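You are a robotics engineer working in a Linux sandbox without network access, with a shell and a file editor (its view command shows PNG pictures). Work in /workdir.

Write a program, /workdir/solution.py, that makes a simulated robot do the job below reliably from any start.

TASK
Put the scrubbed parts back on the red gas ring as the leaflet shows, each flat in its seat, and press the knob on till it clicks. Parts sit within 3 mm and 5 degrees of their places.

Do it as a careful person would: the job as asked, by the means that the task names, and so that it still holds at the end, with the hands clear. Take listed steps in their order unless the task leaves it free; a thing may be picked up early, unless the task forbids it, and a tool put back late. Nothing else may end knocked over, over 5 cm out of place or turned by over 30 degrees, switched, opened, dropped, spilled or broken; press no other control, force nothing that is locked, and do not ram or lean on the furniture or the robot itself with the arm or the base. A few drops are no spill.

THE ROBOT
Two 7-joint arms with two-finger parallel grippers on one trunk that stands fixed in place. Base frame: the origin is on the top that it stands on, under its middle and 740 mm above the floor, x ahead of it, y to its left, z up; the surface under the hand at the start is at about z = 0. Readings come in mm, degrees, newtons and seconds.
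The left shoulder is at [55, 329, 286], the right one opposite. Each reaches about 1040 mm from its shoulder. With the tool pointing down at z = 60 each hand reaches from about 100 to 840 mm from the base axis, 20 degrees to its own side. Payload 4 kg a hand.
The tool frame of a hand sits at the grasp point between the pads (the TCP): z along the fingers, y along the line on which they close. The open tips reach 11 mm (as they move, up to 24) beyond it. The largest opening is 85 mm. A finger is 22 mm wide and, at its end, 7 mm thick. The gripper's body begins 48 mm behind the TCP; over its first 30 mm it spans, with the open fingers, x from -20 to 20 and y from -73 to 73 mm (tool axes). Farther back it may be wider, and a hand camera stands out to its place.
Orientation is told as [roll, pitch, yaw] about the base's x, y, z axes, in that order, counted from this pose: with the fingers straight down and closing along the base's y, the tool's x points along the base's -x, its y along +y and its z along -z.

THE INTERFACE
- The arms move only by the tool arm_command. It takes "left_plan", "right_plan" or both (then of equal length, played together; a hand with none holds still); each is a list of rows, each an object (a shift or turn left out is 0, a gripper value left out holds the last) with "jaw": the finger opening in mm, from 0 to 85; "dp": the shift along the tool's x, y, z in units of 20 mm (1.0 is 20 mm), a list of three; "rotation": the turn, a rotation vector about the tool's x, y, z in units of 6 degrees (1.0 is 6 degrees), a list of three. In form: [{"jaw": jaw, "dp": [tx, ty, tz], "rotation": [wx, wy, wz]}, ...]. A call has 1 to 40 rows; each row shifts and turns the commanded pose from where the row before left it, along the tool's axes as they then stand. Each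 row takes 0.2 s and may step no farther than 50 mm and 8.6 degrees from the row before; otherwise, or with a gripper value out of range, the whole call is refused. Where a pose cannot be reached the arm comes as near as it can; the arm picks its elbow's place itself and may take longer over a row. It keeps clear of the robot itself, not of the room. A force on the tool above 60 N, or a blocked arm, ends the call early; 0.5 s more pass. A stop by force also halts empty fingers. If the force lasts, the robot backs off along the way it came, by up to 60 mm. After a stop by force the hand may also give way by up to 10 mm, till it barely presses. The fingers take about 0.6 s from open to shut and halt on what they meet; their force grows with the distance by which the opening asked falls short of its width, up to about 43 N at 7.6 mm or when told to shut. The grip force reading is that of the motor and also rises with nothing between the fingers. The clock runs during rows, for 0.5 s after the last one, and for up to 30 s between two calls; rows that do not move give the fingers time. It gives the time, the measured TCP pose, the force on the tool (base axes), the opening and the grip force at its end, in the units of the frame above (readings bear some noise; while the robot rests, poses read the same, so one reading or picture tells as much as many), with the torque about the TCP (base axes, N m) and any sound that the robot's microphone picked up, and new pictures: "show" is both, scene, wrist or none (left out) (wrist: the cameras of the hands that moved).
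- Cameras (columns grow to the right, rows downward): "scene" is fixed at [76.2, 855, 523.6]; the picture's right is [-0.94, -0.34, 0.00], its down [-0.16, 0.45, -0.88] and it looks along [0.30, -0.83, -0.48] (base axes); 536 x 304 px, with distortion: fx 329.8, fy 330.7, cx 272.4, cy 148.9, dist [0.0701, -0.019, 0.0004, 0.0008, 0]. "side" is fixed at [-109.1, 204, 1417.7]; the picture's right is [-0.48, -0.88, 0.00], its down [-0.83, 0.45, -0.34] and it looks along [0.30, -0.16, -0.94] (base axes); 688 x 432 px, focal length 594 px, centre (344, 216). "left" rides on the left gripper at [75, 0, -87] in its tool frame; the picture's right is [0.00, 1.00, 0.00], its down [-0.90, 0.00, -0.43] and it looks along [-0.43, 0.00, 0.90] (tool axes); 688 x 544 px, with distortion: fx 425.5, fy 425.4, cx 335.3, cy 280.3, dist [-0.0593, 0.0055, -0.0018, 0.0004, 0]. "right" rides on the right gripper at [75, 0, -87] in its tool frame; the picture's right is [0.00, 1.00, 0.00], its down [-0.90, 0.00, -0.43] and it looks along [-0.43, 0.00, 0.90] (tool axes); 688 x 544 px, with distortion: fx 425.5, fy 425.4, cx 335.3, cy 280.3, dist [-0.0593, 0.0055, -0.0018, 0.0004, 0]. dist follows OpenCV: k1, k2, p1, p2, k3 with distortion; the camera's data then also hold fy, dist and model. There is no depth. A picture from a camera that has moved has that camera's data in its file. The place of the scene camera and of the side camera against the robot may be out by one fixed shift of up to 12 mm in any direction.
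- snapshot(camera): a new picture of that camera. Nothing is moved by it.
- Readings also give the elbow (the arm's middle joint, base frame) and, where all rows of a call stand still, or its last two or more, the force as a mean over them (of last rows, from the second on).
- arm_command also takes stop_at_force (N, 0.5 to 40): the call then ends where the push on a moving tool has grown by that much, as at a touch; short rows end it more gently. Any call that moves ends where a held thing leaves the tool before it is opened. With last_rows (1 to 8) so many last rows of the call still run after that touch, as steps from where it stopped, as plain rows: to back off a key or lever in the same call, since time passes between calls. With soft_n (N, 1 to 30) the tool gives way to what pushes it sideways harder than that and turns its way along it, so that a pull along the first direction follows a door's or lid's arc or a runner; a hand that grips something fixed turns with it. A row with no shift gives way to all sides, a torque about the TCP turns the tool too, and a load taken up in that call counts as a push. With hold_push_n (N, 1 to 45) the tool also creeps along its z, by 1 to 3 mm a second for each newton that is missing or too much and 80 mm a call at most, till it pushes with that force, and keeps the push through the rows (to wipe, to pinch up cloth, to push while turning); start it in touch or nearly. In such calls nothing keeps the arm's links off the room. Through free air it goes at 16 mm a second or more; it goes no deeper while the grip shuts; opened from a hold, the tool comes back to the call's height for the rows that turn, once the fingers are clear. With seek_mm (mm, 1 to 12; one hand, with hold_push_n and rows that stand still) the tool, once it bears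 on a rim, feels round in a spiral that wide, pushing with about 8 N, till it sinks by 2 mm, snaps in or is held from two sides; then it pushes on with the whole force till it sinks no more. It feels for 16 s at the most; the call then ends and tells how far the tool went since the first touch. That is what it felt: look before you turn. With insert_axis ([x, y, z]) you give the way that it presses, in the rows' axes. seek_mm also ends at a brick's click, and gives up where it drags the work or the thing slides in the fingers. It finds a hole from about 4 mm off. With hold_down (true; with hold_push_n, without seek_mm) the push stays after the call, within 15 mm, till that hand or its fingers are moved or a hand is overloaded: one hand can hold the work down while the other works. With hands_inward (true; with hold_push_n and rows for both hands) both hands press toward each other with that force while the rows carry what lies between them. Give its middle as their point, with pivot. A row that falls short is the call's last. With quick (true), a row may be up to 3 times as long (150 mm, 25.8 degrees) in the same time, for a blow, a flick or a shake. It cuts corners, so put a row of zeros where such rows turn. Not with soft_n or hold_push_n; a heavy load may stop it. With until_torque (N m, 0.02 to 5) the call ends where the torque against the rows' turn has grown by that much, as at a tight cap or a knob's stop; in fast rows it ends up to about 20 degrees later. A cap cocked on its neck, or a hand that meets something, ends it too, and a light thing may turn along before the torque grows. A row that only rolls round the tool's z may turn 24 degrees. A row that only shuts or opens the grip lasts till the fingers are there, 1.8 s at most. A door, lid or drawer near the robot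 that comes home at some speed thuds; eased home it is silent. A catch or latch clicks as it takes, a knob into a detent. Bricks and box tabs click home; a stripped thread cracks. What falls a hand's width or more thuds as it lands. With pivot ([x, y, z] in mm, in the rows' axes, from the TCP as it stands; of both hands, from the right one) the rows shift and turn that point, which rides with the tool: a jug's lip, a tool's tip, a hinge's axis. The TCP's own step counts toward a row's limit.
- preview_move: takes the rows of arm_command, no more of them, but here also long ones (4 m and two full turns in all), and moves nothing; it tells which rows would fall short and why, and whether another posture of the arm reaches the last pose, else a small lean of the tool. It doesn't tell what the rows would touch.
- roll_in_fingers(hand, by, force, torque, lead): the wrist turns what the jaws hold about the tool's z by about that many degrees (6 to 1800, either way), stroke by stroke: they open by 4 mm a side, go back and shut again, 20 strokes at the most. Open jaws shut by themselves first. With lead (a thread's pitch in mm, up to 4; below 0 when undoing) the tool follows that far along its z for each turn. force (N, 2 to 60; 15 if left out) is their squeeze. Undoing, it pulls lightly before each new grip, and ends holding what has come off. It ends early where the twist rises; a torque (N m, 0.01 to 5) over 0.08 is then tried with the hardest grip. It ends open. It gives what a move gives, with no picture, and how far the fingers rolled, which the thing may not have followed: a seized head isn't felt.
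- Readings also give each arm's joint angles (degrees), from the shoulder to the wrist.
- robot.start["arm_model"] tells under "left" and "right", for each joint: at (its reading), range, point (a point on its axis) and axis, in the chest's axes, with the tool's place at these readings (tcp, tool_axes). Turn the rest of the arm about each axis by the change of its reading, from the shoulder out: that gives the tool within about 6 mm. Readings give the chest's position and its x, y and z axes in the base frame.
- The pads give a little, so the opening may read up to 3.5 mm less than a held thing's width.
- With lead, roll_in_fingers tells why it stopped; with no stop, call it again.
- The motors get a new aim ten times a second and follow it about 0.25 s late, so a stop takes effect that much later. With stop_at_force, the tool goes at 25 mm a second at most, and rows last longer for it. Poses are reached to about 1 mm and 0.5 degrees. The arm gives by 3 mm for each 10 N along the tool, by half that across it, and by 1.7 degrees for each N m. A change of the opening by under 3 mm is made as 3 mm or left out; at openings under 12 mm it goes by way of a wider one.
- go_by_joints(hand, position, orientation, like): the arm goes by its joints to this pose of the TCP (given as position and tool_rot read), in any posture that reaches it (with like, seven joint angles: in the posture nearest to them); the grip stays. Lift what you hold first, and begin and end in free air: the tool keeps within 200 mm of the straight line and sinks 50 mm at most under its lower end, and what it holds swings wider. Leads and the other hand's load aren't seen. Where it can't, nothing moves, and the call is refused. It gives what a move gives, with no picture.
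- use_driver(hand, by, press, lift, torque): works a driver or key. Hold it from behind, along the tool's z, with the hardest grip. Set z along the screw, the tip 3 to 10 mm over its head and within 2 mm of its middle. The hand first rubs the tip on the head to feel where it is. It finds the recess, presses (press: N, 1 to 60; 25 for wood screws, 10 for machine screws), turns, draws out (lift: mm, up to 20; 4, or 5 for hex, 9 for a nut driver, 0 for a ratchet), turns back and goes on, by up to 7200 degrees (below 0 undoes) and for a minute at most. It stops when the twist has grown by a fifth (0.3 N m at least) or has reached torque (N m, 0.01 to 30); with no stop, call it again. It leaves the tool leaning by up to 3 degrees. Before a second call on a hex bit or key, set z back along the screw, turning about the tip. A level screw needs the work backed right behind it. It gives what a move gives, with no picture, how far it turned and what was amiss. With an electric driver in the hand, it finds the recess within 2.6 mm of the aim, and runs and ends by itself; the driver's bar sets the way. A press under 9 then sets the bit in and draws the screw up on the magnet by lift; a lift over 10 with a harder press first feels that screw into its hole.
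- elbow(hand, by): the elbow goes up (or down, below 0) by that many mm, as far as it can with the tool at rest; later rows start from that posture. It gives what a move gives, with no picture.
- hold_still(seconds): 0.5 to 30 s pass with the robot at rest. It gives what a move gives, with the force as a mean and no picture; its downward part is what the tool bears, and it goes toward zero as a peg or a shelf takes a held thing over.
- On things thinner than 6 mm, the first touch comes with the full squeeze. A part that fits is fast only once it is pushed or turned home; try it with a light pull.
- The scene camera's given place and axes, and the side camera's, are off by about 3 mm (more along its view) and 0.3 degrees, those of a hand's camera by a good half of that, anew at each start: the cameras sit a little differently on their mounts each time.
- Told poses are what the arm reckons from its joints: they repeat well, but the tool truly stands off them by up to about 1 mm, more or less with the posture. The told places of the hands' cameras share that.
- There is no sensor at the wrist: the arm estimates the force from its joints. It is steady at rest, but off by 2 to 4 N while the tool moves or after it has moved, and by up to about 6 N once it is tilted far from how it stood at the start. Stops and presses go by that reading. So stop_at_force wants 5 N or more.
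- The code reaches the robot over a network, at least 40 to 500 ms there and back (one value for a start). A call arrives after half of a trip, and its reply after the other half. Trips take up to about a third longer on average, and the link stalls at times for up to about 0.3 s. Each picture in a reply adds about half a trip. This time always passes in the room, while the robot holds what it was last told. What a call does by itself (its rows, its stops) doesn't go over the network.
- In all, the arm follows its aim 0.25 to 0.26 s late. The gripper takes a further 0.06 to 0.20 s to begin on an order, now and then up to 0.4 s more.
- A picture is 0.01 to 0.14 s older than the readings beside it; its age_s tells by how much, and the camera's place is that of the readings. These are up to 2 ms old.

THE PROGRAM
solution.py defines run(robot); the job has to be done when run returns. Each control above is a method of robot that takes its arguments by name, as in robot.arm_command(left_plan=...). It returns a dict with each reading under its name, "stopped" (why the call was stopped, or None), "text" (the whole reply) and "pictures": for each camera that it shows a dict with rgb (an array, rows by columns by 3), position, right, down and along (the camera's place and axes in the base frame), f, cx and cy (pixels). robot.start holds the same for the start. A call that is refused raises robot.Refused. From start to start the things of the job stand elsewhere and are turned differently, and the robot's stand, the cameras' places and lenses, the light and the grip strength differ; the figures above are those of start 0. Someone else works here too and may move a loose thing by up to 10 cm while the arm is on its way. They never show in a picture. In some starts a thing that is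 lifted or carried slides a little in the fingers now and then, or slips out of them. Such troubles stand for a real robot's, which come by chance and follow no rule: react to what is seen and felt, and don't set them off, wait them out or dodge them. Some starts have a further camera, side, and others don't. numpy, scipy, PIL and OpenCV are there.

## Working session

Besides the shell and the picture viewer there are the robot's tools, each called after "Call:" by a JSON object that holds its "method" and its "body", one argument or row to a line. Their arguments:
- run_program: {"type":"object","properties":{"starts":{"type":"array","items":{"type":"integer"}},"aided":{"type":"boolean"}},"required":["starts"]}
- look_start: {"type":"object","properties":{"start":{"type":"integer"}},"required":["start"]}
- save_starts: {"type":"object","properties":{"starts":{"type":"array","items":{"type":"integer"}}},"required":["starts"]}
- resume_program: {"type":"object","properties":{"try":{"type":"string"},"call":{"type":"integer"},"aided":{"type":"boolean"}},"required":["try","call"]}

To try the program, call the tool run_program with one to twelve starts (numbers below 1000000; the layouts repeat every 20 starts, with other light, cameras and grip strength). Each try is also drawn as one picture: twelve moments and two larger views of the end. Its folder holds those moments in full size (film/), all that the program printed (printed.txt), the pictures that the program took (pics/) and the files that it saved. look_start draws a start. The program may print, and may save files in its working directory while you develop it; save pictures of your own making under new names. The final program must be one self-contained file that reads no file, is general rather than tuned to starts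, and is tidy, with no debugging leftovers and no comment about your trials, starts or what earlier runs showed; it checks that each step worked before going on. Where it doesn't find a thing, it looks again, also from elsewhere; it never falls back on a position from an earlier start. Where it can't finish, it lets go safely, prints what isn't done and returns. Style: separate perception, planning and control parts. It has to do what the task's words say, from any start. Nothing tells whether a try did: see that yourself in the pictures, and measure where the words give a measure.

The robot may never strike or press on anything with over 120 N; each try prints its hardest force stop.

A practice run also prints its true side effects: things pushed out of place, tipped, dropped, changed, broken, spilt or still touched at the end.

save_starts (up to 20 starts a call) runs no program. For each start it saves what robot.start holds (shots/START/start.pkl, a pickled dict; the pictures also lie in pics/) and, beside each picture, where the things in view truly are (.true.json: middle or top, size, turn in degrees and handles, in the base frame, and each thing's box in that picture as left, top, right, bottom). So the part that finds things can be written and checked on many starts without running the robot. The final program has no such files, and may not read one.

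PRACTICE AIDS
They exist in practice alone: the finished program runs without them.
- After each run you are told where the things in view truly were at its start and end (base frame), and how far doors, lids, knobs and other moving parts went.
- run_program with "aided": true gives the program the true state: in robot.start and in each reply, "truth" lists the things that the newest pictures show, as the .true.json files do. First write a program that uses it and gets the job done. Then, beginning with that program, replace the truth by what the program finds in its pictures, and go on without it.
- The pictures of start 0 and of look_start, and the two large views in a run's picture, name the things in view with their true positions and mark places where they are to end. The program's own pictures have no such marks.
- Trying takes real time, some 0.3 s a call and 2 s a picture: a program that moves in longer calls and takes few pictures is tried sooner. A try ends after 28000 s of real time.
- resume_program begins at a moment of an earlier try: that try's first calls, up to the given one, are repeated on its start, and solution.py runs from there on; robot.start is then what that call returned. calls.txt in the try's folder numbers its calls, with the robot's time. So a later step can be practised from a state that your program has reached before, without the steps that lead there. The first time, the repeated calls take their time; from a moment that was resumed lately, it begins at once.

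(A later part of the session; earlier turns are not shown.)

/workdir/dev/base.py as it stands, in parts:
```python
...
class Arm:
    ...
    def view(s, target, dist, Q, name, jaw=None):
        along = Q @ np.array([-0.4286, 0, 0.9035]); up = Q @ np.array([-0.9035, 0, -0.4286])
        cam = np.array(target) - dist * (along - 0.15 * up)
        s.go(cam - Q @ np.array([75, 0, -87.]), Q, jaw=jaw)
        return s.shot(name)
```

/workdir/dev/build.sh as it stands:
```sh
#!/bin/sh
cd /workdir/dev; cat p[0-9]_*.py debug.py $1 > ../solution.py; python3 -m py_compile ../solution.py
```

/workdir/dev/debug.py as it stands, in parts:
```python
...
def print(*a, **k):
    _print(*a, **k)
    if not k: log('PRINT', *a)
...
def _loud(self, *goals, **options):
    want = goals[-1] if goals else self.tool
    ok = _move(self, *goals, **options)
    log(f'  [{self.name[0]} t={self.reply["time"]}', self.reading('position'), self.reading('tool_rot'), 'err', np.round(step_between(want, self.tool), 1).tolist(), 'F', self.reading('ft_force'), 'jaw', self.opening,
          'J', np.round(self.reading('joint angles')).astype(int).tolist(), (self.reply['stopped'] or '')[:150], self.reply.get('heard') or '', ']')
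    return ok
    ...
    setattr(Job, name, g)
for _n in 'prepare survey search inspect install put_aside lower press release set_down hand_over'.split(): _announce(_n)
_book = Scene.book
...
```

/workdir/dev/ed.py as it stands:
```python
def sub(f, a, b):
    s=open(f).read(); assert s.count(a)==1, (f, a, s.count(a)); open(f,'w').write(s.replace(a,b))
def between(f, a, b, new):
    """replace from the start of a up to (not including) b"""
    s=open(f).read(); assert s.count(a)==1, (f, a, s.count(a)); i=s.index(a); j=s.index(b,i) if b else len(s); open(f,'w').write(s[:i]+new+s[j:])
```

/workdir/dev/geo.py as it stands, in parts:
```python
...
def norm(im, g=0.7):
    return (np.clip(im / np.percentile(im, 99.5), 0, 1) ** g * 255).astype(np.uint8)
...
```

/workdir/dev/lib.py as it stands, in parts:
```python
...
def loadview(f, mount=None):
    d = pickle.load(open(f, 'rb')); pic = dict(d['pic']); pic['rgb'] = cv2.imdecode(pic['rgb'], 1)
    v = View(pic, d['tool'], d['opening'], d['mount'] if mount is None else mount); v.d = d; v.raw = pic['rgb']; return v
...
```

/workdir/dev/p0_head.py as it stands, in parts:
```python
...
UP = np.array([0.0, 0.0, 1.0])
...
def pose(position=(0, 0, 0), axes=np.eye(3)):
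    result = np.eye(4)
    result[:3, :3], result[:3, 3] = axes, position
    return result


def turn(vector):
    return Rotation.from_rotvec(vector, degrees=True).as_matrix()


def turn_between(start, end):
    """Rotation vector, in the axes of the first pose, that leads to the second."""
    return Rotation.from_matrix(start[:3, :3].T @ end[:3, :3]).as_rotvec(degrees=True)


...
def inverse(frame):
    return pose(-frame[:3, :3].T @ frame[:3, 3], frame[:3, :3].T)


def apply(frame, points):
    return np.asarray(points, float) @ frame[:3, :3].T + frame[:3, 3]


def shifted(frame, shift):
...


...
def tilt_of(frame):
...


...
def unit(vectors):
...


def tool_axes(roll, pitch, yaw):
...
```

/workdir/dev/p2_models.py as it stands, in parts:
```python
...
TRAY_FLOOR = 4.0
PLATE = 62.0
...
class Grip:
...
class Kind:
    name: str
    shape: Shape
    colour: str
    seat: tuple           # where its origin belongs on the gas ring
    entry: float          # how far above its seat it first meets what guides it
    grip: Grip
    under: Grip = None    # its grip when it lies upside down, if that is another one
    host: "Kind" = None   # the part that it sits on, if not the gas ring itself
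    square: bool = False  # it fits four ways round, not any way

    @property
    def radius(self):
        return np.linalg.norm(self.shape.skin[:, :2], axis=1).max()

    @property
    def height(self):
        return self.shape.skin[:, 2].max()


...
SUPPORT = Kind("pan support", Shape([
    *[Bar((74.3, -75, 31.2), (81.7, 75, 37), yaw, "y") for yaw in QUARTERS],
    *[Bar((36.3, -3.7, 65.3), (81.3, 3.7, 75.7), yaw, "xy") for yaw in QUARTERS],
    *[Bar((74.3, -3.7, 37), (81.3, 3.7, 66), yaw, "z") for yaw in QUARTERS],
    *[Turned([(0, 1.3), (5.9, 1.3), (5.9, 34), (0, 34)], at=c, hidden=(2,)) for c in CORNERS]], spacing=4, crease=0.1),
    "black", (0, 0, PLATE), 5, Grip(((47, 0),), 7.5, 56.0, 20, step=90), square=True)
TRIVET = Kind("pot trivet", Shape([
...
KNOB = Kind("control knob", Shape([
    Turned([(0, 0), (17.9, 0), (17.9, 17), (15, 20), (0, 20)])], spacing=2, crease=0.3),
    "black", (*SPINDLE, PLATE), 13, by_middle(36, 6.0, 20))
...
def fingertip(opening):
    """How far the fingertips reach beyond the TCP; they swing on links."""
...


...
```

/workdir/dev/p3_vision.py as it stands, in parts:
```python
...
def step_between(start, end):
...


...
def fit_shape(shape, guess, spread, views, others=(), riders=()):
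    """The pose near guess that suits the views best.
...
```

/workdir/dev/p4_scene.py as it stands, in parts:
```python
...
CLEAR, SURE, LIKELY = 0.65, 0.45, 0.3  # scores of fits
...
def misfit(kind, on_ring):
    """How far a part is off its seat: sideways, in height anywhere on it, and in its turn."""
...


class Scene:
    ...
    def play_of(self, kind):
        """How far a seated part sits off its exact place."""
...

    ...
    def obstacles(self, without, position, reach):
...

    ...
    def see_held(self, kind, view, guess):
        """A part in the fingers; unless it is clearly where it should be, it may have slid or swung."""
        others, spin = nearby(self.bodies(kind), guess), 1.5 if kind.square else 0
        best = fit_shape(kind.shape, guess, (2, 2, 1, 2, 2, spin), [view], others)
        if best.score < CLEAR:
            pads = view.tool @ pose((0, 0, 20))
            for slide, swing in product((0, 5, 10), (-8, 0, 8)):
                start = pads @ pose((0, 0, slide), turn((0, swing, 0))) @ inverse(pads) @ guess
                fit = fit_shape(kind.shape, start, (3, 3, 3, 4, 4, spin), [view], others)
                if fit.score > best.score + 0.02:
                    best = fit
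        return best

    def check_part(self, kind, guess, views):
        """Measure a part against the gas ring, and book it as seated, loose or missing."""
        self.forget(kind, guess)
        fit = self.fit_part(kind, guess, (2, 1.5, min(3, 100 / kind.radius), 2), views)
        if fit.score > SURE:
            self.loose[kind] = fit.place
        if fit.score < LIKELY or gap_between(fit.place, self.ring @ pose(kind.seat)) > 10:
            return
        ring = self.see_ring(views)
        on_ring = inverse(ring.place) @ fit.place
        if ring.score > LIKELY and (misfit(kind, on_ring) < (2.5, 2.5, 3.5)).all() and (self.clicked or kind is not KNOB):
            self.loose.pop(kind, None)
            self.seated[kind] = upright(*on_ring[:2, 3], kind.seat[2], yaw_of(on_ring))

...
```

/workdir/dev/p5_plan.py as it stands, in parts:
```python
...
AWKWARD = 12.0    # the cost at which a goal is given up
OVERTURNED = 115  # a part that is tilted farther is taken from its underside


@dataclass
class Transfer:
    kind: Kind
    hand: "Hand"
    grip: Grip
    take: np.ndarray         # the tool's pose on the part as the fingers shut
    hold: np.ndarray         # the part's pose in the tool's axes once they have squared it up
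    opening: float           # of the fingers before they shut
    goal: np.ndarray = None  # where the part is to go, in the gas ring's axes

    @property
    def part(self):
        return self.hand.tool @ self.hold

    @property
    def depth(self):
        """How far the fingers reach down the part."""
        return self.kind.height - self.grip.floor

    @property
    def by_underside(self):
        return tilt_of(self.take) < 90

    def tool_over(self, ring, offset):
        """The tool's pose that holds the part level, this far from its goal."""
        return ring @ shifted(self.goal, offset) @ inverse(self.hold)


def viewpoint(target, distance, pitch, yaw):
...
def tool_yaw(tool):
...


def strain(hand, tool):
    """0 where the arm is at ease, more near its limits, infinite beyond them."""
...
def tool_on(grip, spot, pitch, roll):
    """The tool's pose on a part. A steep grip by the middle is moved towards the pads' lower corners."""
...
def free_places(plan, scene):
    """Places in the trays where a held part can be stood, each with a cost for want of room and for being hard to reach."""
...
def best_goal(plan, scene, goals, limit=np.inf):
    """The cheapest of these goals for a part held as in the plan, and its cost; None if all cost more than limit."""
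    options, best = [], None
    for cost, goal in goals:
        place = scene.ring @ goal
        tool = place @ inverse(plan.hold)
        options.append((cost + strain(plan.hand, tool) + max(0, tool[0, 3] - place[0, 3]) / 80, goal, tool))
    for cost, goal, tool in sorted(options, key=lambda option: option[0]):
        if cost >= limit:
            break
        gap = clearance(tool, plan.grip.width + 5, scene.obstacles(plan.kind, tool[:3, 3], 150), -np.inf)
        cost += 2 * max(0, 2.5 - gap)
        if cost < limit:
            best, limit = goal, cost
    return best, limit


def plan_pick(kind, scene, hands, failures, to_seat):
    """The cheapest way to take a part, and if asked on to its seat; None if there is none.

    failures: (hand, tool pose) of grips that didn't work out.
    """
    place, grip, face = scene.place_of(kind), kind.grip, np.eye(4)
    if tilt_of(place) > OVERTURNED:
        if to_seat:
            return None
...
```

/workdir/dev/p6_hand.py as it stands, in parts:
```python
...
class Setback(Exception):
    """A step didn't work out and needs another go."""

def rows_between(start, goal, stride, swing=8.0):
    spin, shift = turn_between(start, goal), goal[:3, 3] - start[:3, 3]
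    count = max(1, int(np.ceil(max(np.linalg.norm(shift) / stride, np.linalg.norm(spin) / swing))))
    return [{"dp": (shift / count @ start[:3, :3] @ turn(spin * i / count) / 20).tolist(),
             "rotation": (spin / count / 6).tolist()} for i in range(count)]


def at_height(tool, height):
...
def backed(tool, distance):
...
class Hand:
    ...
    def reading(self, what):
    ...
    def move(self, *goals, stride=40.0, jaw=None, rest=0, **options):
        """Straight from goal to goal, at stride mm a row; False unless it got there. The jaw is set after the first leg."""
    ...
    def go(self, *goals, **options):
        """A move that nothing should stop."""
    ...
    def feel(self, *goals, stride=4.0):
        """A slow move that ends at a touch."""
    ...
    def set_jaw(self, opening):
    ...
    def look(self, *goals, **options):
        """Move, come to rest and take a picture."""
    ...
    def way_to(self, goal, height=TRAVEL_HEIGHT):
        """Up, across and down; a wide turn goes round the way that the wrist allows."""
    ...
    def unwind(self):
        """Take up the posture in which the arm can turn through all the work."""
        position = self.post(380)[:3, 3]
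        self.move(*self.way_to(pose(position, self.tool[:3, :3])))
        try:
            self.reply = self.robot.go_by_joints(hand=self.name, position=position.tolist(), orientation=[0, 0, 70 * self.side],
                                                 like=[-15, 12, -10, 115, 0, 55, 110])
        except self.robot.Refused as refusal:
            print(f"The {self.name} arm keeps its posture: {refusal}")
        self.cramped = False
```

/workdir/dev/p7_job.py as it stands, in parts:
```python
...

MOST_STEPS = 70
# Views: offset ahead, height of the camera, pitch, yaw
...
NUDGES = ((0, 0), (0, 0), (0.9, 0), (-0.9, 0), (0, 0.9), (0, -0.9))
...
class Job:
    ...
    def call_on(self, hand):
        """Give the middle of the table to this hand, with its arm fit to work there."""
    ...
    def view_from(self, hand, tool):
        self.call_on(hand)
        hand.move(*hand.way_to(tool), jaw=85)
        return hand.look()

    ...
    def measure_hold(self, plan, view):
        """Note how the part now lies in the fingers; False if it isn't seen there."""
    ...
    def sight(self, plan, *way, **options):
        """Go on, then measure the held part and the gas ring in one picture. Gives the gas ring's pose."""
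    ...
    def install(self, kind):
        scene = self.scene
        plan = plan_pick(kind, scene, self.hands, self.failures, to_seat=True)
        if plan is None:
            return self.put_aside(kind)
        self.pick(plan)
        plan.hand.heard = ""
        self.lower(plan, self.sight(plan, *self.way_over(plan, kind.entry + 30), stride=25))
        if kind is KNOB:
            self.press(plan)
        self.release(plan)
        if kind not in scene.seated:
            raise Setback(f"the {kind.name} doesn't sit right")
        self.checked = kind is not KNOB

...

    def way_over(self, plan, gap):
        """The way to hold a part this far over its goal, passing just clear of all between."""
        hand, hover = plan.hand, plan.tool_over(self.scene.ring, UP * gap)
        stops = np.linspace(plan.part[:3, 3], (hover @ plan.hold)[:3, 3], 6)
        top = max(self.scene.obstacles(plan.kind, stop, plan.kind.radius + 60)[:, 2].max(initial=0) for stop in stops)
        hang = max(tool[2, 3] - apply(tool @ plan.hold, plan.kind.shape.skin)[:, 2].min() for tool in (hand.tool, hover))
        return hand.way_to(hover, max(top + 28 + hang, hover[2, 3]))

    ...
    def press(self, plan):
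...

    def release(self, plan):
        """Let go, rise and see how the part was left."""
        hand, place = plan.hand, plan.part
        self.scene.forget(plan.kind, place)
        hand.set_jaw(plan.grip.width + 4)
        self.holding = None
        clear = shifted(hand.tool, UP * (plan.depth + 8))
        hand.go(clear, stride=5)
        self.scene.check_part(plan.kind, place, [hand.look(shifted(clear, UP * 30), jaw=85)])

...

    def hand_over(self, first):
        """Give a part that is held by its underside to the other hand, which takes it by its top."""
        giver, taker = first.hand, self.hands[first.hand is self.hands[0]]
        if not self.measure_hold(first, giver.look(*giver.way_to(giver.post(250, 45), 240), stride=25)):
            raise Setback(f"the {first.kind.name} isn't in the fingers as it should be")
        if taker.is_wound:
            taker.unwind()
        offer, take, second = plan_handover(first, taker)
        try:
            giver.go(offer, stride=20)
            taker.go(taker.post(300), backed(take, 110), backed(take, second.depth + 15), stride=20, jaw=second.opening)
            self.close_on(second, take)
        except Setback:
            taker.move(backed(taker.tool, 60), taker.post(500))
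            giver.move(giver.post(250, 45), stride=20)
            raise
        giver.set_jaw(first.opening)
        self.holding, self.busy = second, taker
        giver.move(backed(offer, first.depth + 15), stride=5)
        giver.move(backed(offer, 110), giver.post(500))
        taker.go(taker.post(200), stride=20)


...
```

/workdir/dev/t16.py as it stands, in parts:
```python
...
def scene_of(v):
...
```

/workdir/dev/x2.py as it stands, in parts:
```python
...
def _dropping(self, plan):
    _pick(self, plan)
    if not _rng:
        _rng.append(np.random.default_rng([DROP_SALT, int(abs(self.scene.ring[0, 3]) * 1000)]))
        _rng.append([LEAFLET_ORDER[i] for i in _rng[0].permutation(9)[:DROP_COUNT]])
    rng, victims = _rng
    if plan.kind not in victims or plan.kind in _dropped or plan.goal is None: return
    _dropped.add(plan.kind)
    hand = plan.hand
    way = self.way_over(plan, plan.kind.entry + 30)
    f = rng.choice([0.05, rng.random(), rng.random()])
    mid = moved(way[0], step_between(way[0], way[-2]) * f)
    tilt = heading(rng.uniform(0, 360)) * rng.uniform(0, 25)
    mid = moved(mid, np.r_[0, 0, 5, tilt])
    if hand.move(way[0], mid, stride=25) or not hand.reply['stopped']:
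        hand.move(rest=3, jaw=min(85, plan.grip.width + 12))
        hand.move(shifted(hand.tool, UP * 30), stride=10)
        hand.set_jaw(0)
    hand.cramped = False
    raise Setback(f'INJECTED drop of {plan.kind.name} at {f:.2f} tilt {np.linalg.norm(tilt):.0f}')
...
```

```bash
cd /workdir; sed -n 545,600p runs/013_start24/log.txt | sed 's/J \[[^]]*\]//' | cut -c1-260; echo; sed -n 596,612p runs/013_start26/log.txt | sed 's/J \[[^]]*\]//' | cut -c1-360; cat runs/013_start24/printed.txt
```

```text
  [l t=448.7 [378.6, 370.0, 33.2] [-0.3, 0.5, 34.7] err [0.3, 0.6, -0.0, -0.0, 0.2, -0.3] F [-0.9, -1.5, -0.1] jaw 46.6    ]
  [l t=450.5 [378.7, 370.0, 33.3] [-0.3, 0.5, 34.7] err [0.1, 0.0, 0.1, 0.0, 0.0, 0.0] F [-0.9, -1.7, -0.2] jaw 35.9    ]
  [l t=456.4 [246.9, 28.2, 133.6] [-0.1, 0.1, 33.5] err [-0.0, -0.5, -0.3, -0.1, 0.0, 0.1] F [-1.8, -1.5, 0.5] jaw 35.9    ]
  [view 90 left t=456.4 cpu=43] TRUE control knob [246.0, 27.0, 114.0] tilt 1
    held control knob 0.76 [246.5   27.61 104.6 ] yaw -1.50 tilt 0.21 [-0.38 -0.52 -0.07  0.32 -0.15 -0.  ]
    ring 0.8 [-0.24  0.29  0.57 -0.01 -0.22  0.04]
== lower control knob
  [l t=458.2 [247.2, 29.8, 106.7] [0.0, 0.1, 33.5] err [0.5, 0.2, -0.4, 0.3, 0.2, 0.1] F [-1.1, -2.0, -0.2] jaw 35.9    ]
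  [view 91 left t=458.2 cpu=43] TRUE control knob [246.0, 29.0, 88.0] tilt 1
    held control knob 0.74 [247.02  29.1   77.73] yaw -1.50 tilt 0.13 [ 0.25 -0.16  0.02 -0.19 -0.04 -0.  ]
    ring 0.84 [-0.4  -0.23  0.58 -0.1  -0.07  0.07]
  [l t=461.0 [247.0, 29.0, 92.4] [-0.1, 0.1, 33.5] err [0.3, -0.2, 2.5, 0.1, -0.1, 0.1] F [-1.3, -0.8, 6.0] jaw 35.9    ]
  [l t=461.8 [247.1, 28.8, 92.4] [-0.1, 0.1, 33.5] err [0.1, -0.2, 0.0, 0.0, 0.0, 0.0] F [-1.3, -1.1, 5.8] jaw 35.9    ]
  [view 92 left t=461.8 cpu=43] TRUE control knob [246.0, 28.0, 73.0] tilt 0
    held control knob 0.74 [246.7   28.28  63.53] yaw -1.50 tilt 0.11 [-0.26  0.22  0.1   0.01  0.27  0.  ]
    ring 0.8 [ 0.35 -0.11  0.2   0.07  0.01 -0.03]
    misfit control knob [0.69 1.35 0.  ] [-0.6  -0.35  1.31]
== press control knob
  [l t=464.7 [246.9, 28.8, 86.1] [-0.2, -0.1, 33.3] err [-0.2, 0.0, 17.7, 0.0, -0.2, -0.2] F [-1.1, -0.8, 2.6] jaw 35.9  stopped in row 10 (left hand): the force on the tool changed by as much as was asked; the commanded pose now lies on the row's line, as far
  [l t=467.1 [246.9, 28.8, 86.1] [-0.2, -0.1, 33.4] err [0.0, 0.0, 24.0, -0.0, -0.0, 0.1] F [-1.4, -0.9, 3.0] jaw 35.9  stopped in row 9 (left hand): the force on the tool changed by as much as was asked; the commanded pose now lies on the row's line, as far a
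PRINT Setback: the knob didn't click
== set_down
  [l t=468.1 [246.8, 28.8, 86.1] [-0.2, -0.1, 33.4] err [-0.1, 0.0, 0.0, 0.0, 0.0, 0.0] F [-1.3, -1.3, 3.2] jaw 35.9    ]
  [l t=473.2 [350.3, 250.4, 71.5] [0.0, 0.0, 80.0] err [-0.4, -0.7, -1.3, 0.0, 0.2, 0.0] F [-1.4, -1.8, 0.0] jaw 35.9    ]
  [view 93 left t=473.2 cpu=44] TRUE control knob [350.0, 250.0, 59.0] tilt 0
    held control knob 0.77 [350.47 250.04  48.7 ] yaw 45.01 tilt 0.12 [ 0.11  0.23  6.07  0.06 -0.21  0.01]
  [l t=475.2 [351.0, 251.4, 66.5] [-0.2, 0.4, 80.1] err [0.3, 0.5, -0.2, -0.3, -0.2, 0.1] F [-0.5, -1.4, -1.2] jaw 35.9    ]
  [view 94 left t=475.2 cpu=44] TRUE control knob [351.0, 250.0, 54.0] tilt 0
    held control knob 0.76 [351.22 250.59  43.77] yaw 45.11 tilt 0.49 [-0.   -0.28  0.07 -0.15  0.09 -0.  ]
  [l t=478.4 [351.4, 250.8, 27.7] [-0.2, 0.4, 80.1] err [0.4, -0.6, 27.7, 0.0, 0.0, 0.0] F [-0.7, -1.6, 0.5] jaw 35.9  stopped in row 12 (left hand): the force on the tool changed by as much as was asked; the commanded pose now lies on the row's line, as far a
== release control knob
  [l t=479.8 [351.4, 250.8, 27.6] [-0.2, 0.4, 80.1] err [0.0, 0.0, -0.1, 0.0, 0.0, 0.0] F [-0.9, -1.1, -0.3] jaw 40.0    ]
  [l t=481.4 [351.2, 251.6, 50.2] [-0.2, 0.4, 80.1] err [-0.2, 0.8, 0.6, 0.0, 0.0, 0.0] F [-1.1, -1.1, -0.2] jaw 40.0    ]
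  [l t=482.9 [351.4, 250.3, 79.7] [0.0, 0.6, 79.7] err [0.0, -0.5, 0.1, -0.2, 0.2, -0.4] F [-1.3, -0.2, 0.4] jaw 85.1    ]
  [view 95 left t=482.9 cpu=44] TRUE control knob [351.0, 250.0, 14.0] tilt 0
    fit control knob 0.82 0.74 37 [351.65 250.5    4.54] yaw 45.11 tilt 0.40 [ 0.03  0.52 -0.44  0.29 -0.26 -0.  ]
== inspect
  [l t=486.8 [333.7, 24.9, 229.9] [0.3, -10.0, 0.1] err [0.3, -0.9, -1.8, 0.3, 0.0, 0.2] F [-0.5, -1.2, -0.4] jaw 85.1    ]
  [l t=487.6 [333.8, 25.3, 230.0] [0.3, -10.0, 0.2] err [0.1, 0.4, 0.1, -0.0, -0.0, 0.1] F [-0.4, -1.2, -0.3] jaw 85.1    ]
  [view 96 left t=487.6 cpu=44] TRUE control knob [351.0, 250.0, 14.0] tilt 0
  [l t=490.5 [378.8, 72.4, 223.0] [-0.1, 19.9, 59.9] err [0.0, 0.0, 0.8, 0.0, -0.1, -0.1] F [0.3, -0.7, 0.0] jaw 85.1    ]
  [l t=491.3 [378.7, 72.2, 222.9] [-0.1, 19.8, 59.8] err [-0.1, -0.2, -0.1, 0.1, -0.1, -0.1] F [0.3, -0.8, 0.0] jaw 85.1    ]
  [view 97 left t=491.3 cpu=44] TRUE control knob [351.0, 250.0, 14.0] tilt 0
  [l t=494.2 [361.1, 9.5, 231.6] [0.2, -10.1, 120.3] err [-0.1, -0.2, -0.1, -0.0, 0.2, 0.3] F [-1.2, -2.6, -0.6] jaw 85.1    ]
  [l t=495.0 [361.2, 9.7, 231.8] [0.2, -10.0, 120.3] err [0.1, 0.2, 0.2, -0.1, -0.1, -0.0] F [-1.3, -2.5, -0.8] jaw 85.1    ]
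  [view 98 left t=495.0 cpu=44] TRUE control knob [351.0, 250.0, 14.0] tilt 0
    ring 0.73 [ 0.21  0.07 -0.01  0.02 -0.21  0.  ]
    misfit pot trivet [0.43 0.   0.01] [0.22 0.37 0.  ]
    fit pot trivet 0.75 0.73 504 [376.77  25.39 132.6 ] yaw -1.60 tilt 0.08 [-0.34 -0.01  0.6  -0.07 -0.04  0.04]
    ring 0.73 [ 0.21  0.07 -0.01  0.02 -0.21  0.  ]
    misfit pot trivet [0.36 0.78 0.03] [0.15 0.32 0.6 ]
    misfit pan support [0.51 0.   0.01] [0.27 0.43 0.  ]
    misfit burner cap [0.48 0.   0.  ] [-0.07 -0.48  0.  ]
    fit burner cap 0.57 0.52 51 [376.44  24.74 113.23] yaw -1.58 tilt 2.00 [-0.37  0.17  0.23 -0.97  1.75 -0.  ]
    ring 0.73 [ 0.21  0.07 -0.01  0.02 -0.21  0.  ]
    misfit burner cap [0.42 0.98 0.  ] [-0.24 -0.34  0.24]

  [l t=514.1 [245.3, 4.8, 92.9] [-0.5, -0.1, 37.4] err [-0.0, -0.2, 2.9, 0.2, -0.0, 0.1] F [0.3, 0.3, 0.5] jaw 36.0  stopped in row 9 (left hand): the force on the tool changed by as much as was asked; the commanded pose now lies on the row's line, as far along as th  ]
  [l t=515.0 [245.3, 4.8, 93.0] [-0.5, -0.1, 37.4] err [0.0, 0.0, 0.1, 0.0, 0.0, 0.0] F [0.4, 0.3, 0.1] jaw 36.0    ]
  [view 94 left t=515.0 cpu=84] TRUE control knob [244.0, 5.0, 73.0] tilt 0
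    held control knob 0.7 [244.8    4.82  63.34] yaw 2.40 tilt 0.04 [-0.16 -0.13 -0.19 -0.22 -0.01 -0.  ]
    ring 0.77 [-0.48  0.43  0.19 -0.04 -0.02  0.17]
    misfit control knob [0.64 1.23 0.  ] [ 0.64 -0.03  1.2 ]
== press control knob
  [l t=518.1 [245.1, 5.0, 85.5] [-0.5, -0.1, 37.4] err [-0.2, 0.2, 16.5, 0.0, 0.0, 0.0] F [0.2, 0.5, 0.3] jaw 36.0  stopped in row 11 (left hand): the force on the tool changed by as much as was asked; the commanded pose now lies on the row's line, as far along as t  ]
  [l t=520.6 [245.2, 4.8, 85.3] [-0.2, 0.0, 37.3] err [0.1, -0.2, 23.8, 0.2, 0.3, -0.1] F [-0.2, -0.6, 3.1] jaw 36.0  stopped in row 9 (left hand): the force on the tool changed by as much as was asked; the commanded pose now lies on the row's line, as far along as th snap ]
== release control knob
  [l t=522.1 [245.2, 4.9, 85.3] [-0.7, 0.1, 37.3] err [0.0, 0.1, 0.0, -0.5, -0.2, 0.0] F [0.2, -1.6, 0.9] jaw 40.0    ]
  [l t=523.7 [245.8, 4.8, 106.7] [-0.8, 0.0, 37.3] err [0.6, -0.1, -0.6, -0.0, -0.1, 0.0] F [1.0, 0.9, -1.3] jaw 40.0    ]
  [l t=525.3 [244.8, 4.8, 137.4] [-0.4, 0.0, 37.2] err [-0.4, -0.1, 0.1, 0.3, 0.1, -0.1] F [2.1, -0.5, -1.2] jaw 85.2    ]
  [view 95 left t=525.3 cpu=84] TRUE control knob [244.0, 5.0, 72.0] tilt 0
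    fit control knob 0.7 0.62 22 [245.03   5.16  61.22] yaw 2.30 tilt 0.42 [ 0.47  0.25  5.58 -0.19 -0.72  0.  ]
    ring 0.74 [-0.17  0.28  0.51 -0.05 -0.27  0.04]
    misfit control knob [0.86 0.73 0.  ] [ 0.85  0.15 -0.68]
Setback: INJECTED drop of small crown at 0.49 tilt 13
  found small crown [445. 221.  17.] tilt 1; true ([444.0, 221.0, 17.0], 0)
Setback: INJECTED drop of pot trivet at 0.16 tilt 19
  found pot trivet [347. 321.  12.] tilt 0; true ([346.0, 320.0, 12.0], 0)
Setback: INJECTED drop of control knob at 0.05 tilt 19
  found control knob [379. 369.  14.] tilt 1; true ([378.0, 369.0, 14.0], 0)
Setback: the knob didn't click
All parts are seated and the knob has clicked on.
```

```bash
cd /workdir; grep -A1 "TRUE pan support" runs/01[0-3]_*/log.txt | grep -B1 "held pan" | grep -v '^--' | paste - - | awk '{print}' | sed 's/runs\///g; s/\/log.txt[:-]//g; s/cpu=[0-9]*//' | grep -v "tilt [0-4]\s" | cut -c1-250 | head -50
```

```text
010_start14  [view 96 right t=494.2 ] TRUE pan support [380.0, 13.0, 123.0] tilt 7	010_start14    held pan support 0.4 [383.75  16.85  92.6 ] yaw -3.50 tilt 4.76 [ 3.68 -1.    0.41 -4.37 -2.29 -1.6 ]
011_start14  [view 54 right t=299.8 ] TRUE pan support [381.0, 11.0, 125.0] tilt 12	011_start14    held pan support 0.83 [380.45   3.46  87.61] yaw -2.30 tilt 12.08 [ -0.56 -14.46 -10.1  -12.15   0.85  -0.28]
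011_start15  [view 54 right t=276.3 ] TRUE pan support [399.0, 9.0, 126.0] tilt 20	011_start15    held pan support 0.5 [399.25   9.3   84.55] yaw 0.51 tilt 19.95 [  0.68 -10.43 -16.49 -21.04  -0.16  -0.17]
013_start22  [view 86 right t=442.7 ] TRUE pan support [394.0, -277.0, 91.0] tilt 85	013_start22    held pan support 0.24 [ 391.42 -207.02   56.82] yaw -1.79 tilt 8.27 [-2.76  7.05  9.83  8.65  2.85 -1.71]
013_start22  [view 87 right t=445.2 ] TRUE pan support [392.0, -279.0, 88.0] tilt 90	013_start22    held pan support 0.2 [ 394.58 -203.78   49.96] yaw 0.38 tilt 1.37 [ 2.64  8.18  7.55  0.52 -1.12  0.38]
013_start22  [view 155 right t=790.2 ] TRUE pan support [393.0, -225.0, 67.0] tilt 19	013_start22    held pan support 0.27 [ 392.33 -220.64   37.23] yaw 0.45 tilt 0.74 [-0.88 -8.52 -6.86 -0.2   0.67  0.28]
013_start22  [view 156 right t=792.7 ] TRUE pan support [393.0, -225.0, 66.0] tilt 19	013_start22    held pan support 0.28 [ 391.98 -216.67   28.43] yaw 2.81 tilt 13.58 [ -1.03  -5.31 -14.96 -13.25   3.68   2.64]
013_start22  [view 163 right t=827.4 ] TRUE pan support [399.0, 97.0, 123.0] tilt 18	013_start22    held pan support 0.5 [400.02  97.12  83.57] yaw 1.35 tilt 17.80 [  1.12 -11.3  -14.55 -18.38  -0.92  -0.04]
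013_start22  [view 166 right t=845.2 ] TRUE pan support [393.0, -226.0, 68.0] tilt 20	013_start22    held pan support 0.31 [ 393.54 -215.88   23.7 ] yaw -0.07 tilt 20.53 [  0.13  -2.07 -19.05 -20.31   0.09   0.2 ]
013_start22  [view 167 right t=848.7 ] TRUE pan support [391.0, -249.0, 70.0] tilt 22	013_start22    held pan support 0.2 [ 391.16 -209.8    35.27] yaw 0.92 tilt 0.45 [-1.04  2.42 -8.44  0.19  0.31  0.7 ]
013_start25  [view 94 right t=509.4 ] TRUE pan support [386.0, 2.0, 124.0] tilt 18	013_start25    held pan support 0.48 [386.31   2.18  83.58] yaw -1.22 tilt 18.17 [ -0.15  -9.72 -14.59 -18.47  -0.37   0.18]
```

```bash
cd /workdir/dev; cp -r /workdir/dev /tmp/dev_backup_1; cat > /tmp/edit1.py <<'EOF'
from ed import *
# models
sub('p2_models.py', '''    square: bool = False  # it fits four ways round, not any way
''', '''    square: bool = False  # it fits four ways round, not any way
    pace: float = 25.0    # the stride at which it can be carried without swinging in the fingers
''')
sub('p2_models.py', 'Grip(((47, 0),), 7.5, 56.0, 20, step=90), square=True)', 'Grip(((47, 0),), 7.5, 53.0, 20, step=90), square=True, pace=8.0)')
# scene
between('p4_scene.py', '        if best.score < CLEAR:\n            pads', '    def check_part', '''        pads = view.tool @ pose((0, 0, 10))
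        for enough, gain, slides, swings in ((CLEAR, 0.02, (0, 5, 10), (-8, 0, 8)), (SURE, 0.1, (0, 6), range(-90, 91, 10))):
            if best.score < enough:
                starts = [pads @ pose((0, 0, slide), turn((0, swing, 0))) @ inverse(pads) @ guess for slide, swing in product(slides, swings)]
                fits = [fit_shape(kind.shape, start, (3, 3, 3, 4, 4, spin), [view], others) for start in starts]
                best = max([best, *(fit for fit in fits if fit.score > best.score + gain)], key=lambda fit: fit.score)
        return best

''')
EOF
python3 /tmp/edit1.py; cat t16.py; cat > t22.py <<'EOF'
from lib import *
from t16 import scene_of
import sys
def hold_guess(v, floor=56):
    # nominal hold for the support, pitch 0
    g = Grip(((47, 0),), 7.5, floor, 20, step=90)
    return v.tool @ inverse(tool_on(g, (47, 0), 0, 0))
for run, ns in (('013_start22', (86, 87, 155, 156, 163, 166, 167)), ('010_start14', (96,)), ('011_start14', (54,)), ('011_start15', (54,)), ('013_start25', (94,))):
    for n in ns:
        v = loadview(f'/workdir/runs/{run}/v{n:03d}.pkl')
        if 'state' not in v.d: continue
        sc = scene_of(v)
        t = time.process_time(); fit = sc.see_held(SUPPORT, v, hold_guess(v))
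        tr = v.d['truth']; tr = tr['things'] if isinstance(tr, dict) else tr
        tr = [x for x in tr if x['name'] == 'pan support'][0]
        print(run, n, f'slant {180-tilt_of(v.tool):.0f}', round(fit.score, 2), apply(fit.place, UP * 38), round(tilt_of(fit.place)), 'true', tr['centre'], tr['tilt'], f'{time.process_time() - t:.1f}s')
EOF
python3 t22.py
```

```text
from lib import *
def scene_of(v):
    st=v.d['state']; sc=Scene(); sc.ring=st['ring']; sc.trays=st['trays']; sc.stands=st.get('stands',[])
    sc.loose={KINDS[n]:p for n,p in st['loose'].items()}; sc.seated={KINDS[n]:p for n,p in st['seated'].items()}
    return sc
if __name__=='__main__':
    vs=[loadview(f'../runs/008_start4/v{n:03d}.pkl') for n in (49,50)]
    sc=scene_of(vs[0]); t=time.time()
    f0=Scene.fit_part
    def loud(s,k,g,sp,v):
        f=f0(s,k,g,sp,v); print('  ',k.name,round(f.score,2),round(f.proof,2),desc(g),'->',desc(f.place)); return f
    Scene.fit_part=loud
    sc.find_fallen(COVER,vs,np.array([378,24,62.]),130); print(time.time()-t,desc(sc.loose[COVER]))
    t=time.time(); p=plan_pick(COVER,sc,HANDS,[],True); print(time.time()-t,p.hand.name,desc(sc.loose[COVER]@p.take),tool_yaw(sc.loose[COVER]@p.take),p.opening)
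013_start22 86 slant 1 0.24 [ 393.24 -212.17   94.43] 8 true [394.0, -277.0, 91.0] 85 1.6s
013_start22 87 slant 0 0.2 [ 393.77 -204.19   87.95] 1 true [392.0, -279.0, 88.0] 90 1.8s
013_start22 155 slant 45 0.19 [ 394.   -211.1   128.81] 43 true [393.0, -225.0, 67.0] 19 1.7s
013_start22 156 slant 45 0.21 [ 392.98 -211.46  131.75] 44 true [393.0, -225.0, 66.0] 19 1.7s
013_start22 163 slant 1 0.5 [399.49 108.73 119.75] 18 true [399.0, 97.0, 123.0] 18 1.8s
013_start22 166 slant 23 0.21 [ 392.62 -210.76   98.85] 14 true [393.0, -226.0, 68.0] 20 1.8s
013_start22 167 slant 43 0.19 [ 392.89 -229.21  127.2 ] 46 true [391.0, -249.0, 70.0] 22 1.8s
010_start14 96 slant 0 0.86 [379.89  13.24 123.13] 7 true [380.0, 13.0, 123.0] 7 1.6s
011_start14 54 slant 0 0.83 [381.09  11.39 124.77] 12 true [381.0, 11.0, 125.0] 12 1.6s
011_start15 54 slant 1 0.5 [399.24  22.26 120.27] 20 true [399.0, 9.0, 126.0] 20 1.9s
013_start25 94 slant 0 0.48 [386.05  14.03 119.69] 18 true [386.0, 2.0, 124.0] 18 1.8sTraceback (most recent call last):
  File "/tmp/edit1.py", line 1, in <module>
    from ed import *
ModuleNotFoundError: No module named 'ed'
```

```bash
cd /workdir/dev; PYTHONPATH=. python3 /tmp/edit1.py; python3 t22.py
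```

```text
013_start22 86 slant 1 0.35 [ 396.16 -217.02  161.18] 70 true [394.0, -277.0, 91.0] 85 8.1s
013_start22 87 slant 0 0.41 [ 391.91 -279.33   57.94] 89 true [392.0, -279.0, 88.0] 90 7.6s
013_start22 155 slant 45 0.83 [ 393.92 -225.77   66.5 ] 19 true [393.0, -225.0, 67.0] 19 7.4s
013_start22 156 slant 45 0.81 [ 393.99 -225.13   66.23] 18 true [393.0, -225.0, 66.0] 19 7.5s
013_start22 163 slant 1 0.53 [399.13 105.48 120.79] 18 true [399.0, 97.0, 123.0] 18 1.7s
013_start22 166 slant 23 0.83 [ 393.54 -226.25   68.15] 20 true [393.0, -226.0, 68.0] 20 7.5s
013_start22 167 slant 43 0.8 [ 392.11 -249.49   69.27] 21 true [391.0, -249.0, 70.0] 22 7.6s
010_start14 96 slant 0 0.86 [379.9   13.24 123.13] 7 true [380.0, 13.0, 123.0] 7 1.8s
011_start14 54 slant 0 0.83 [381.07  11.39 124.77] 12 true [381.0, 11.0, 125.0] 12 1.8s
011_start15 54 slant 1 0.84 [399.15   8.03 125.45] 20 true [399.0, 9.0, 126.0] 20 7.5s
013_start25 94 slant 0 0.58 [385.17   2.79 123.41] 18 true [386.0, 2.0, 124.0] 18 1.8s
```

```bash
cd /workdir/dev; cat > /tmp/edit2.py <<'EOF'
from ed import *
sub('p2_models.py', '''    square: bool = False  # it fits four ways round, not any way
    pace: float = 25.0    # the stride at which it can be carried without swinging in the fingers
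''', '''    square: bool = False  # it fits four ways round, not any way
    heavy: bool = False   # its weight can swing it in the fingers
''')
sub('p2_models.py', 'square=True, pace=8.0)', 'square=True, heavy=True)')
between('p4_scene.py', '        pads = view.tool @ pose((0, 0, 10))', '    def check_part', '''        if best.score > CLEAR:
            return best
        pads, widest = view.tool @ pose((0, 0, 10)), 88 if kind.heavy else 8
        starts = [pads @ pose((0, 0, slide), turn((0, swing, 0))) @ inverse(pads) @ guess
                  for slide, swing in product((0, 5, 10), range(-widest, widest + 1, 8))]
        other = max((fit_shape(kind.shape, start, (3, 3, 3, 4, 4, spin), [view], others) for start in starts), key=lambda fit: fit.score)
        return other if other.score > max(best.score + 0.02, SURE) else best

''')
# planning
sub('p5_plan.py', '''OVERTURNED = 115  # a part that is tilted farther is taken from its underside
''', '''OVERTURNED = 115  # a part that is tilted farther is taken from its underside
STEEPEST = 47     # the most that the tool is slanted to level a part
''')
sub('p5_plan.py', '''    @property
    def by_underside(self):
        return tilt_of(self.take) < 90

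    def tool_over(self, ring, offset):
        """The tool's pose that holds the part level, this far from its goal."""
        return ring @ shifted(self.goal, offset) @ inverse(self.hold)
''', '''    @property
    def by_underside(self):
        return tilt_of(self.take) < 90

    @property
    def pace(self):
        """The stride at which the part is carried."""
        return 8.0 if self.kind.heavy else 25.0

    def tool_for(self, place):
        """The tool's pose that holds the part there, or as level as the arm can."""
        tool = place @ inverse(self.hold)
        excess = max(0, 180 - tilt_of(tool) - STEEPEST)
        return pose(tool[:3, 3], turn(unit(np.cross(UP, tool[:3, 2])) * excess) @ tool[:3, :3])

    def tool_over(self, ring, offset):
        return self.tool_for(ring @ shifted(self.goal, offset))
''')
sub('p5_plan.py', '''        tool = place @ inverse(plan.hold)
        options.append((cost + strain(plan.hand, tool) + max(0, tool[0, 3] - place[0, 3]) / 80, goal, tool))
''', '''        tool = plan.tool_for(place)
        cost += 3 * np.linalg.norm(turn_between(tool @ plan.hold, place))
        options.append((cost + strain(plan.hand, tool) + max(0, tool[0, 3] - place[0, 3]) / 80, goal, tool))
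''')
sub('p5_plan.py', '''def plan_pick(kind''', '''def safe_height(plan, scene, end):
    """The tool's height that takes a held part clear of all on its way to end, even if it swings a little."""
    kind, ends = plan.kind, (plan.hand.tool, end)
    stops = np.linspace(*((tool @ plan.hold)[:3, 3] for tool in ends), 6)
    top = max(scene.obstacles(kind, stop, kind.radius + 60)[:, 2].max(initial=0) for stop in stops)
    skin = apply(plan.hold, kind.shape.skin)
    hang = max(-(skin @ tool[2, :3]).min() for tool in ends)
    return min(top + hang + 20 + 0.35 * np.abs(skin[:, 0]).max(), HIGHEST)


def plan_pick(kind''')
sub('p5_plan.py', '''STEEPEST = 47 ''', '''HIGHEST = 250.0   # the tool stays lower, or the wrist could meet the shelf on the wall
STEEPEST = 47 ''')
# hand
sub('p6_hand.py', '''def rows_between(start, goal, stride, swing=8.0):
    spin, shift = turn_between(start, goal), goal[:3, 3] - start[:3, 3]
    count = max(1, int(np.ceil(max(np.linalg.norm(shift) / stride, np.linalg.norm(spin) / swing))))
''', '''def rows_between(start, goal, stride):
    spin, shift = turn_between(start, goal), goal[:3, 3] - start[:3, 3]
    count = max(1, int(np.ceil(max(np.linalg.norm(shift) / stride, np.linalg.norm(spin) / min(8, stride / 2)))))
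''')
sub('p6_hand.py', '''        self.move(*self.way_to(pose(position, self.tool[:3, :3])))''', '''        self.move(*self.way_to(pose(position, self.tool[:3, :3]), HIGHEST), stride=20)''')
# job
sub('p7_job.py', 'MOST_STEPS = 70', 'MOST_STEPS = 150')
sub('p7_job.py', '''        plan.hand.heard = ""
        self.lower(plan, self.sight(plan, *self.way_over(plan, kind.entry + 30), stride=25))
        if kind is KNOB:
            self.press(plan)
        self.release(plan)
        if kind not in scene.seated:
''', '''        self.lift(plan)
        plan.hand.heard = ""
        self.lower(plan, self.sight(plan, *self.way_over(plan), stride=plan.pace))
        self.release(plan)
        if kind is KNOB and kind in scene.loose:
            self.press_knob(plan.hand)
        if kind not in scene.seated:
''')
between('p7_job.py', '    def way_over(self', '    def release(self', '''    def lift(self, plan):
        """Raise a part straight up, clear of all round it, and see how it hangs."""
        tool = plan.hand.tool
        raised = at_height(tool, max(tool[2, 3], safe_height(plan, self.scene, tool)))
        self.measure_hold(plan, plan.hand.look(raised, stride=plan.pace))

    def way_over(self, plan):
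        """The way that carries a part to above its goal."""
        hover = plan.tool_over(self.scene.ring, UP * (plan.kind.entry + 30))
        return plan.hand.way_to(hover, safe_height(plan, self.scene, hover))[:-1]

    def lower(self, plan, ring):
        """Ease a part into its seat; lift it and try again, a little aside, while it lands on a rim."""
        kind, hand = plan.kind, plan.hand
        aim = self.scene.play_of(kind.host) / 2
        for x, y in NUDGES:
            ring = self.sight(plan, *(plan.tool_over(ring, aim + UP * (kind.entry + gap)) for gap in (12, 3)), stride=0.6 * plan.pace)
            hand.feel(*(plan.tool_over(ring, aim + (x, y, height)) for height in (kind.entry + 1.5, -1.5)), stride=2)
            if kind is KNOB and plan.part[2, 3] > PLATE + 6:
                hand.move(rest=5, hold_push_n=10, seek_mm=2.5)
            ring = self.sight(plan)
            if (misfit(kind, inverse(ring) @ plan.part) < (1.7, 6 if kind is KNOB else 2.3, 2.5)).all():
                return
            hand.go(shifted(hand.tool, UP * (kind.entry + 4)), stride=4)
        raise Setback(f"the {kind.name} won't go into its seat")

    def press_knob(self, hand):
        """Press the knob home with the shut fingertips, since a grip on it would slide."""
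        scene, place = self.scene, self.scene.loose[KNOB]
        if (misfit(KNOB, inverse(scene.ring) @ place) > 6).any():
            raise Setback("the knob isn't on its spindle")
        touch = backed(pose(apply(place, UP * KNOB.height), tool_axes(0, 0, tool_yaw(hand.tool))), fingertip(0))
        hand.set_jaw(0)
        hand.go(backed(touch, 8), stride=10)
        for force in (30, 38):
            if not scene.clicked:
                hand.move(backed(touch, -20), stride=2, stop_at_force=force)
                scene.clicked = "snap" in hand.heard or "click" in hand.heard
        hand.go(backed(touch, 10), stride=5)
        scene.check_part(KNOB, place, [hand.look(backed(touch, 40), jaw=85)])

''')
between('p7_job.py', '        self.call_on(hand)\n        for _ in range(2):', '    def hand_over', '''        self.lift(plan)
        self.call_on(hand)
        for _ in range(2):
            goal, _ = best_goal(plan, self.scene, free_places(plan, self.scene))
            if goal is None:
                break
            plan.goal = goal
            if self.measure_hold(plan, hand.look(*self.way_over(plan), stride=plan.pace)):
                gap = apply(plan.part, plan.kind.shape.skin)[:, 2].min() - TRAY_FLOOR
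        hand.feel(at_height(hand.tool, 0))
        self.release(plan)

''')
EOF
PYTHONPATH=. python3 /tmp/edit2.py; python3 t22.py
```

```text
013_start22 86 slant 1 0.13 [ 394.65 -212.05   85.04] 2 true [394.0, -277.0, 91.0] 85 11.0s
013_start22 87 slant 0 0.14 [ 393.34 -208.27   80.65] 2 true [392.0, -279.0, 88.0] 90 11.0s
013_start22 155 slant 45 0.83 [ 393.92 -225.75   66.48] 19 true [393.0, -225.0, 67.0] 19 11.2s
013_start22 156 slant 45 0.81 [ 394.   -225.13   66.22] 18 true [393.0, -225.0, 66.0] 19 10.9s
013_start22 163 slant 1 0.8 [400.01  97.21 123.45] 18 true [399.0, 97.0, 123.0] 18 10.6s
013_start22 166 slant 23 0.83 [ 393.55 -226.24   68.14] 20 true [393.0, -226.0, 68.0] 20 10.9s
013_start22 167 slant 43 0.8 [ 392.1  -249.47   69.25] 21 true [391.0, -249.0, 70.0] 22 10.9s
010_start14 96 slant 0 0.86 [379.9   13.24 123.13] 7 true [380.0, 13.0, 123.0] 7 11.2s
011_start14 54 slant 0 0.83 [381.07  11.39 124.77] 12 true [381.0, 11.0, 125.0] 12 10.9s
011_start15 54 slant 1 0.84 [399.15   8.03 125.45] 20 true [399.0, 9.0, 126.0] 20 10.9s
013_start25 94 slant 0 0.84 [386.39   1.96 123.61] 18 true [386.0, 2.0, 124.0] 18 11.1s
```

```bash
cd /workdir/dev; cat > /tmp/edit3.py <<'EOF'
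from ed import *
between('p7_job.py', '        for _ in range(2):\n            goal, _ = best_goal', '        hand.feel(at_height(hand.tool, 0))', '''        goal, _ = best_goal(plan, self.scene, free_places(plan, self.scene))
        if goal is not None:
            plan.goal = goal
            if self.measure_hold(plan, hand.look(*self.way_over(plan), stride=plan.pace)):
                level = plan.tool_over(self.scene.ring, 0)
                hand.go(at_height(level, plan.hang(level) + 40), stride=0.6 * plan.pace)
''')
sub('p5_plan.py', '''    def tool_for(self, place):''', '''    def hang(self, tool):
        """How far the part reaches below a tool that is turned like this one."""
        return -(apply(self.hold, self.kind.shape.skin) @ tool[2, :3]).min()

    def tool_for(self, place):''')
sub('p5_plan.py', '''    skin = apply(plan.hold, kind.shape.skin)
    hang = max(-(skin @ tool[2, :3]).min() for tool in ends)
    return min(top + hang + 20 + 0.35 * np.abs(skin[:, 0]).max(), HIGHEST)
''', '''    lever = np.abs(apply(plan.hold, kind.shape.skin)[:, 0]).max()
    return min(top + max(map(plan.hang, ends)) + 20 + 0.35 * lever, HIGHEST)
''')
sub('debug.py', "lower press release", "lift lower press_knob release")
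sub('debug.py', "'jaw', self.opening,", "'jaw', self.opening, self.reading('gripper_force'),")
sub('debug.py', "(self.reply['stopped'] or '')[:150]", "(self.reply['stopped'] or '')[:90]")
sub('x2.py', "way = self.way_over(plan, plan.kind.entry + 30)", "way = self.way_over(plan)")
sub('x2.py', "step_between(way[0], way[-2])", "step_between(way[0], way[-1])")
sub('x2.py', "stride=25) or", "stride=plan.pace) or")
EOF
PYTHONPATH=. python3 /tmp/edit3.py; sh build.sh; grep -n "stride=25" p7_job.py
```

```text
232:        self.confirm(kind, hand.look(backed(scene.loose[kind] @ plan.take, (plan.depth + 12) / abs(plan.take[2, 2])), stride=25))
312:        if not self.measure_hold(first, giver.look(*giver.way_to(giver.post(250, 45), 240), stride=25)):
```

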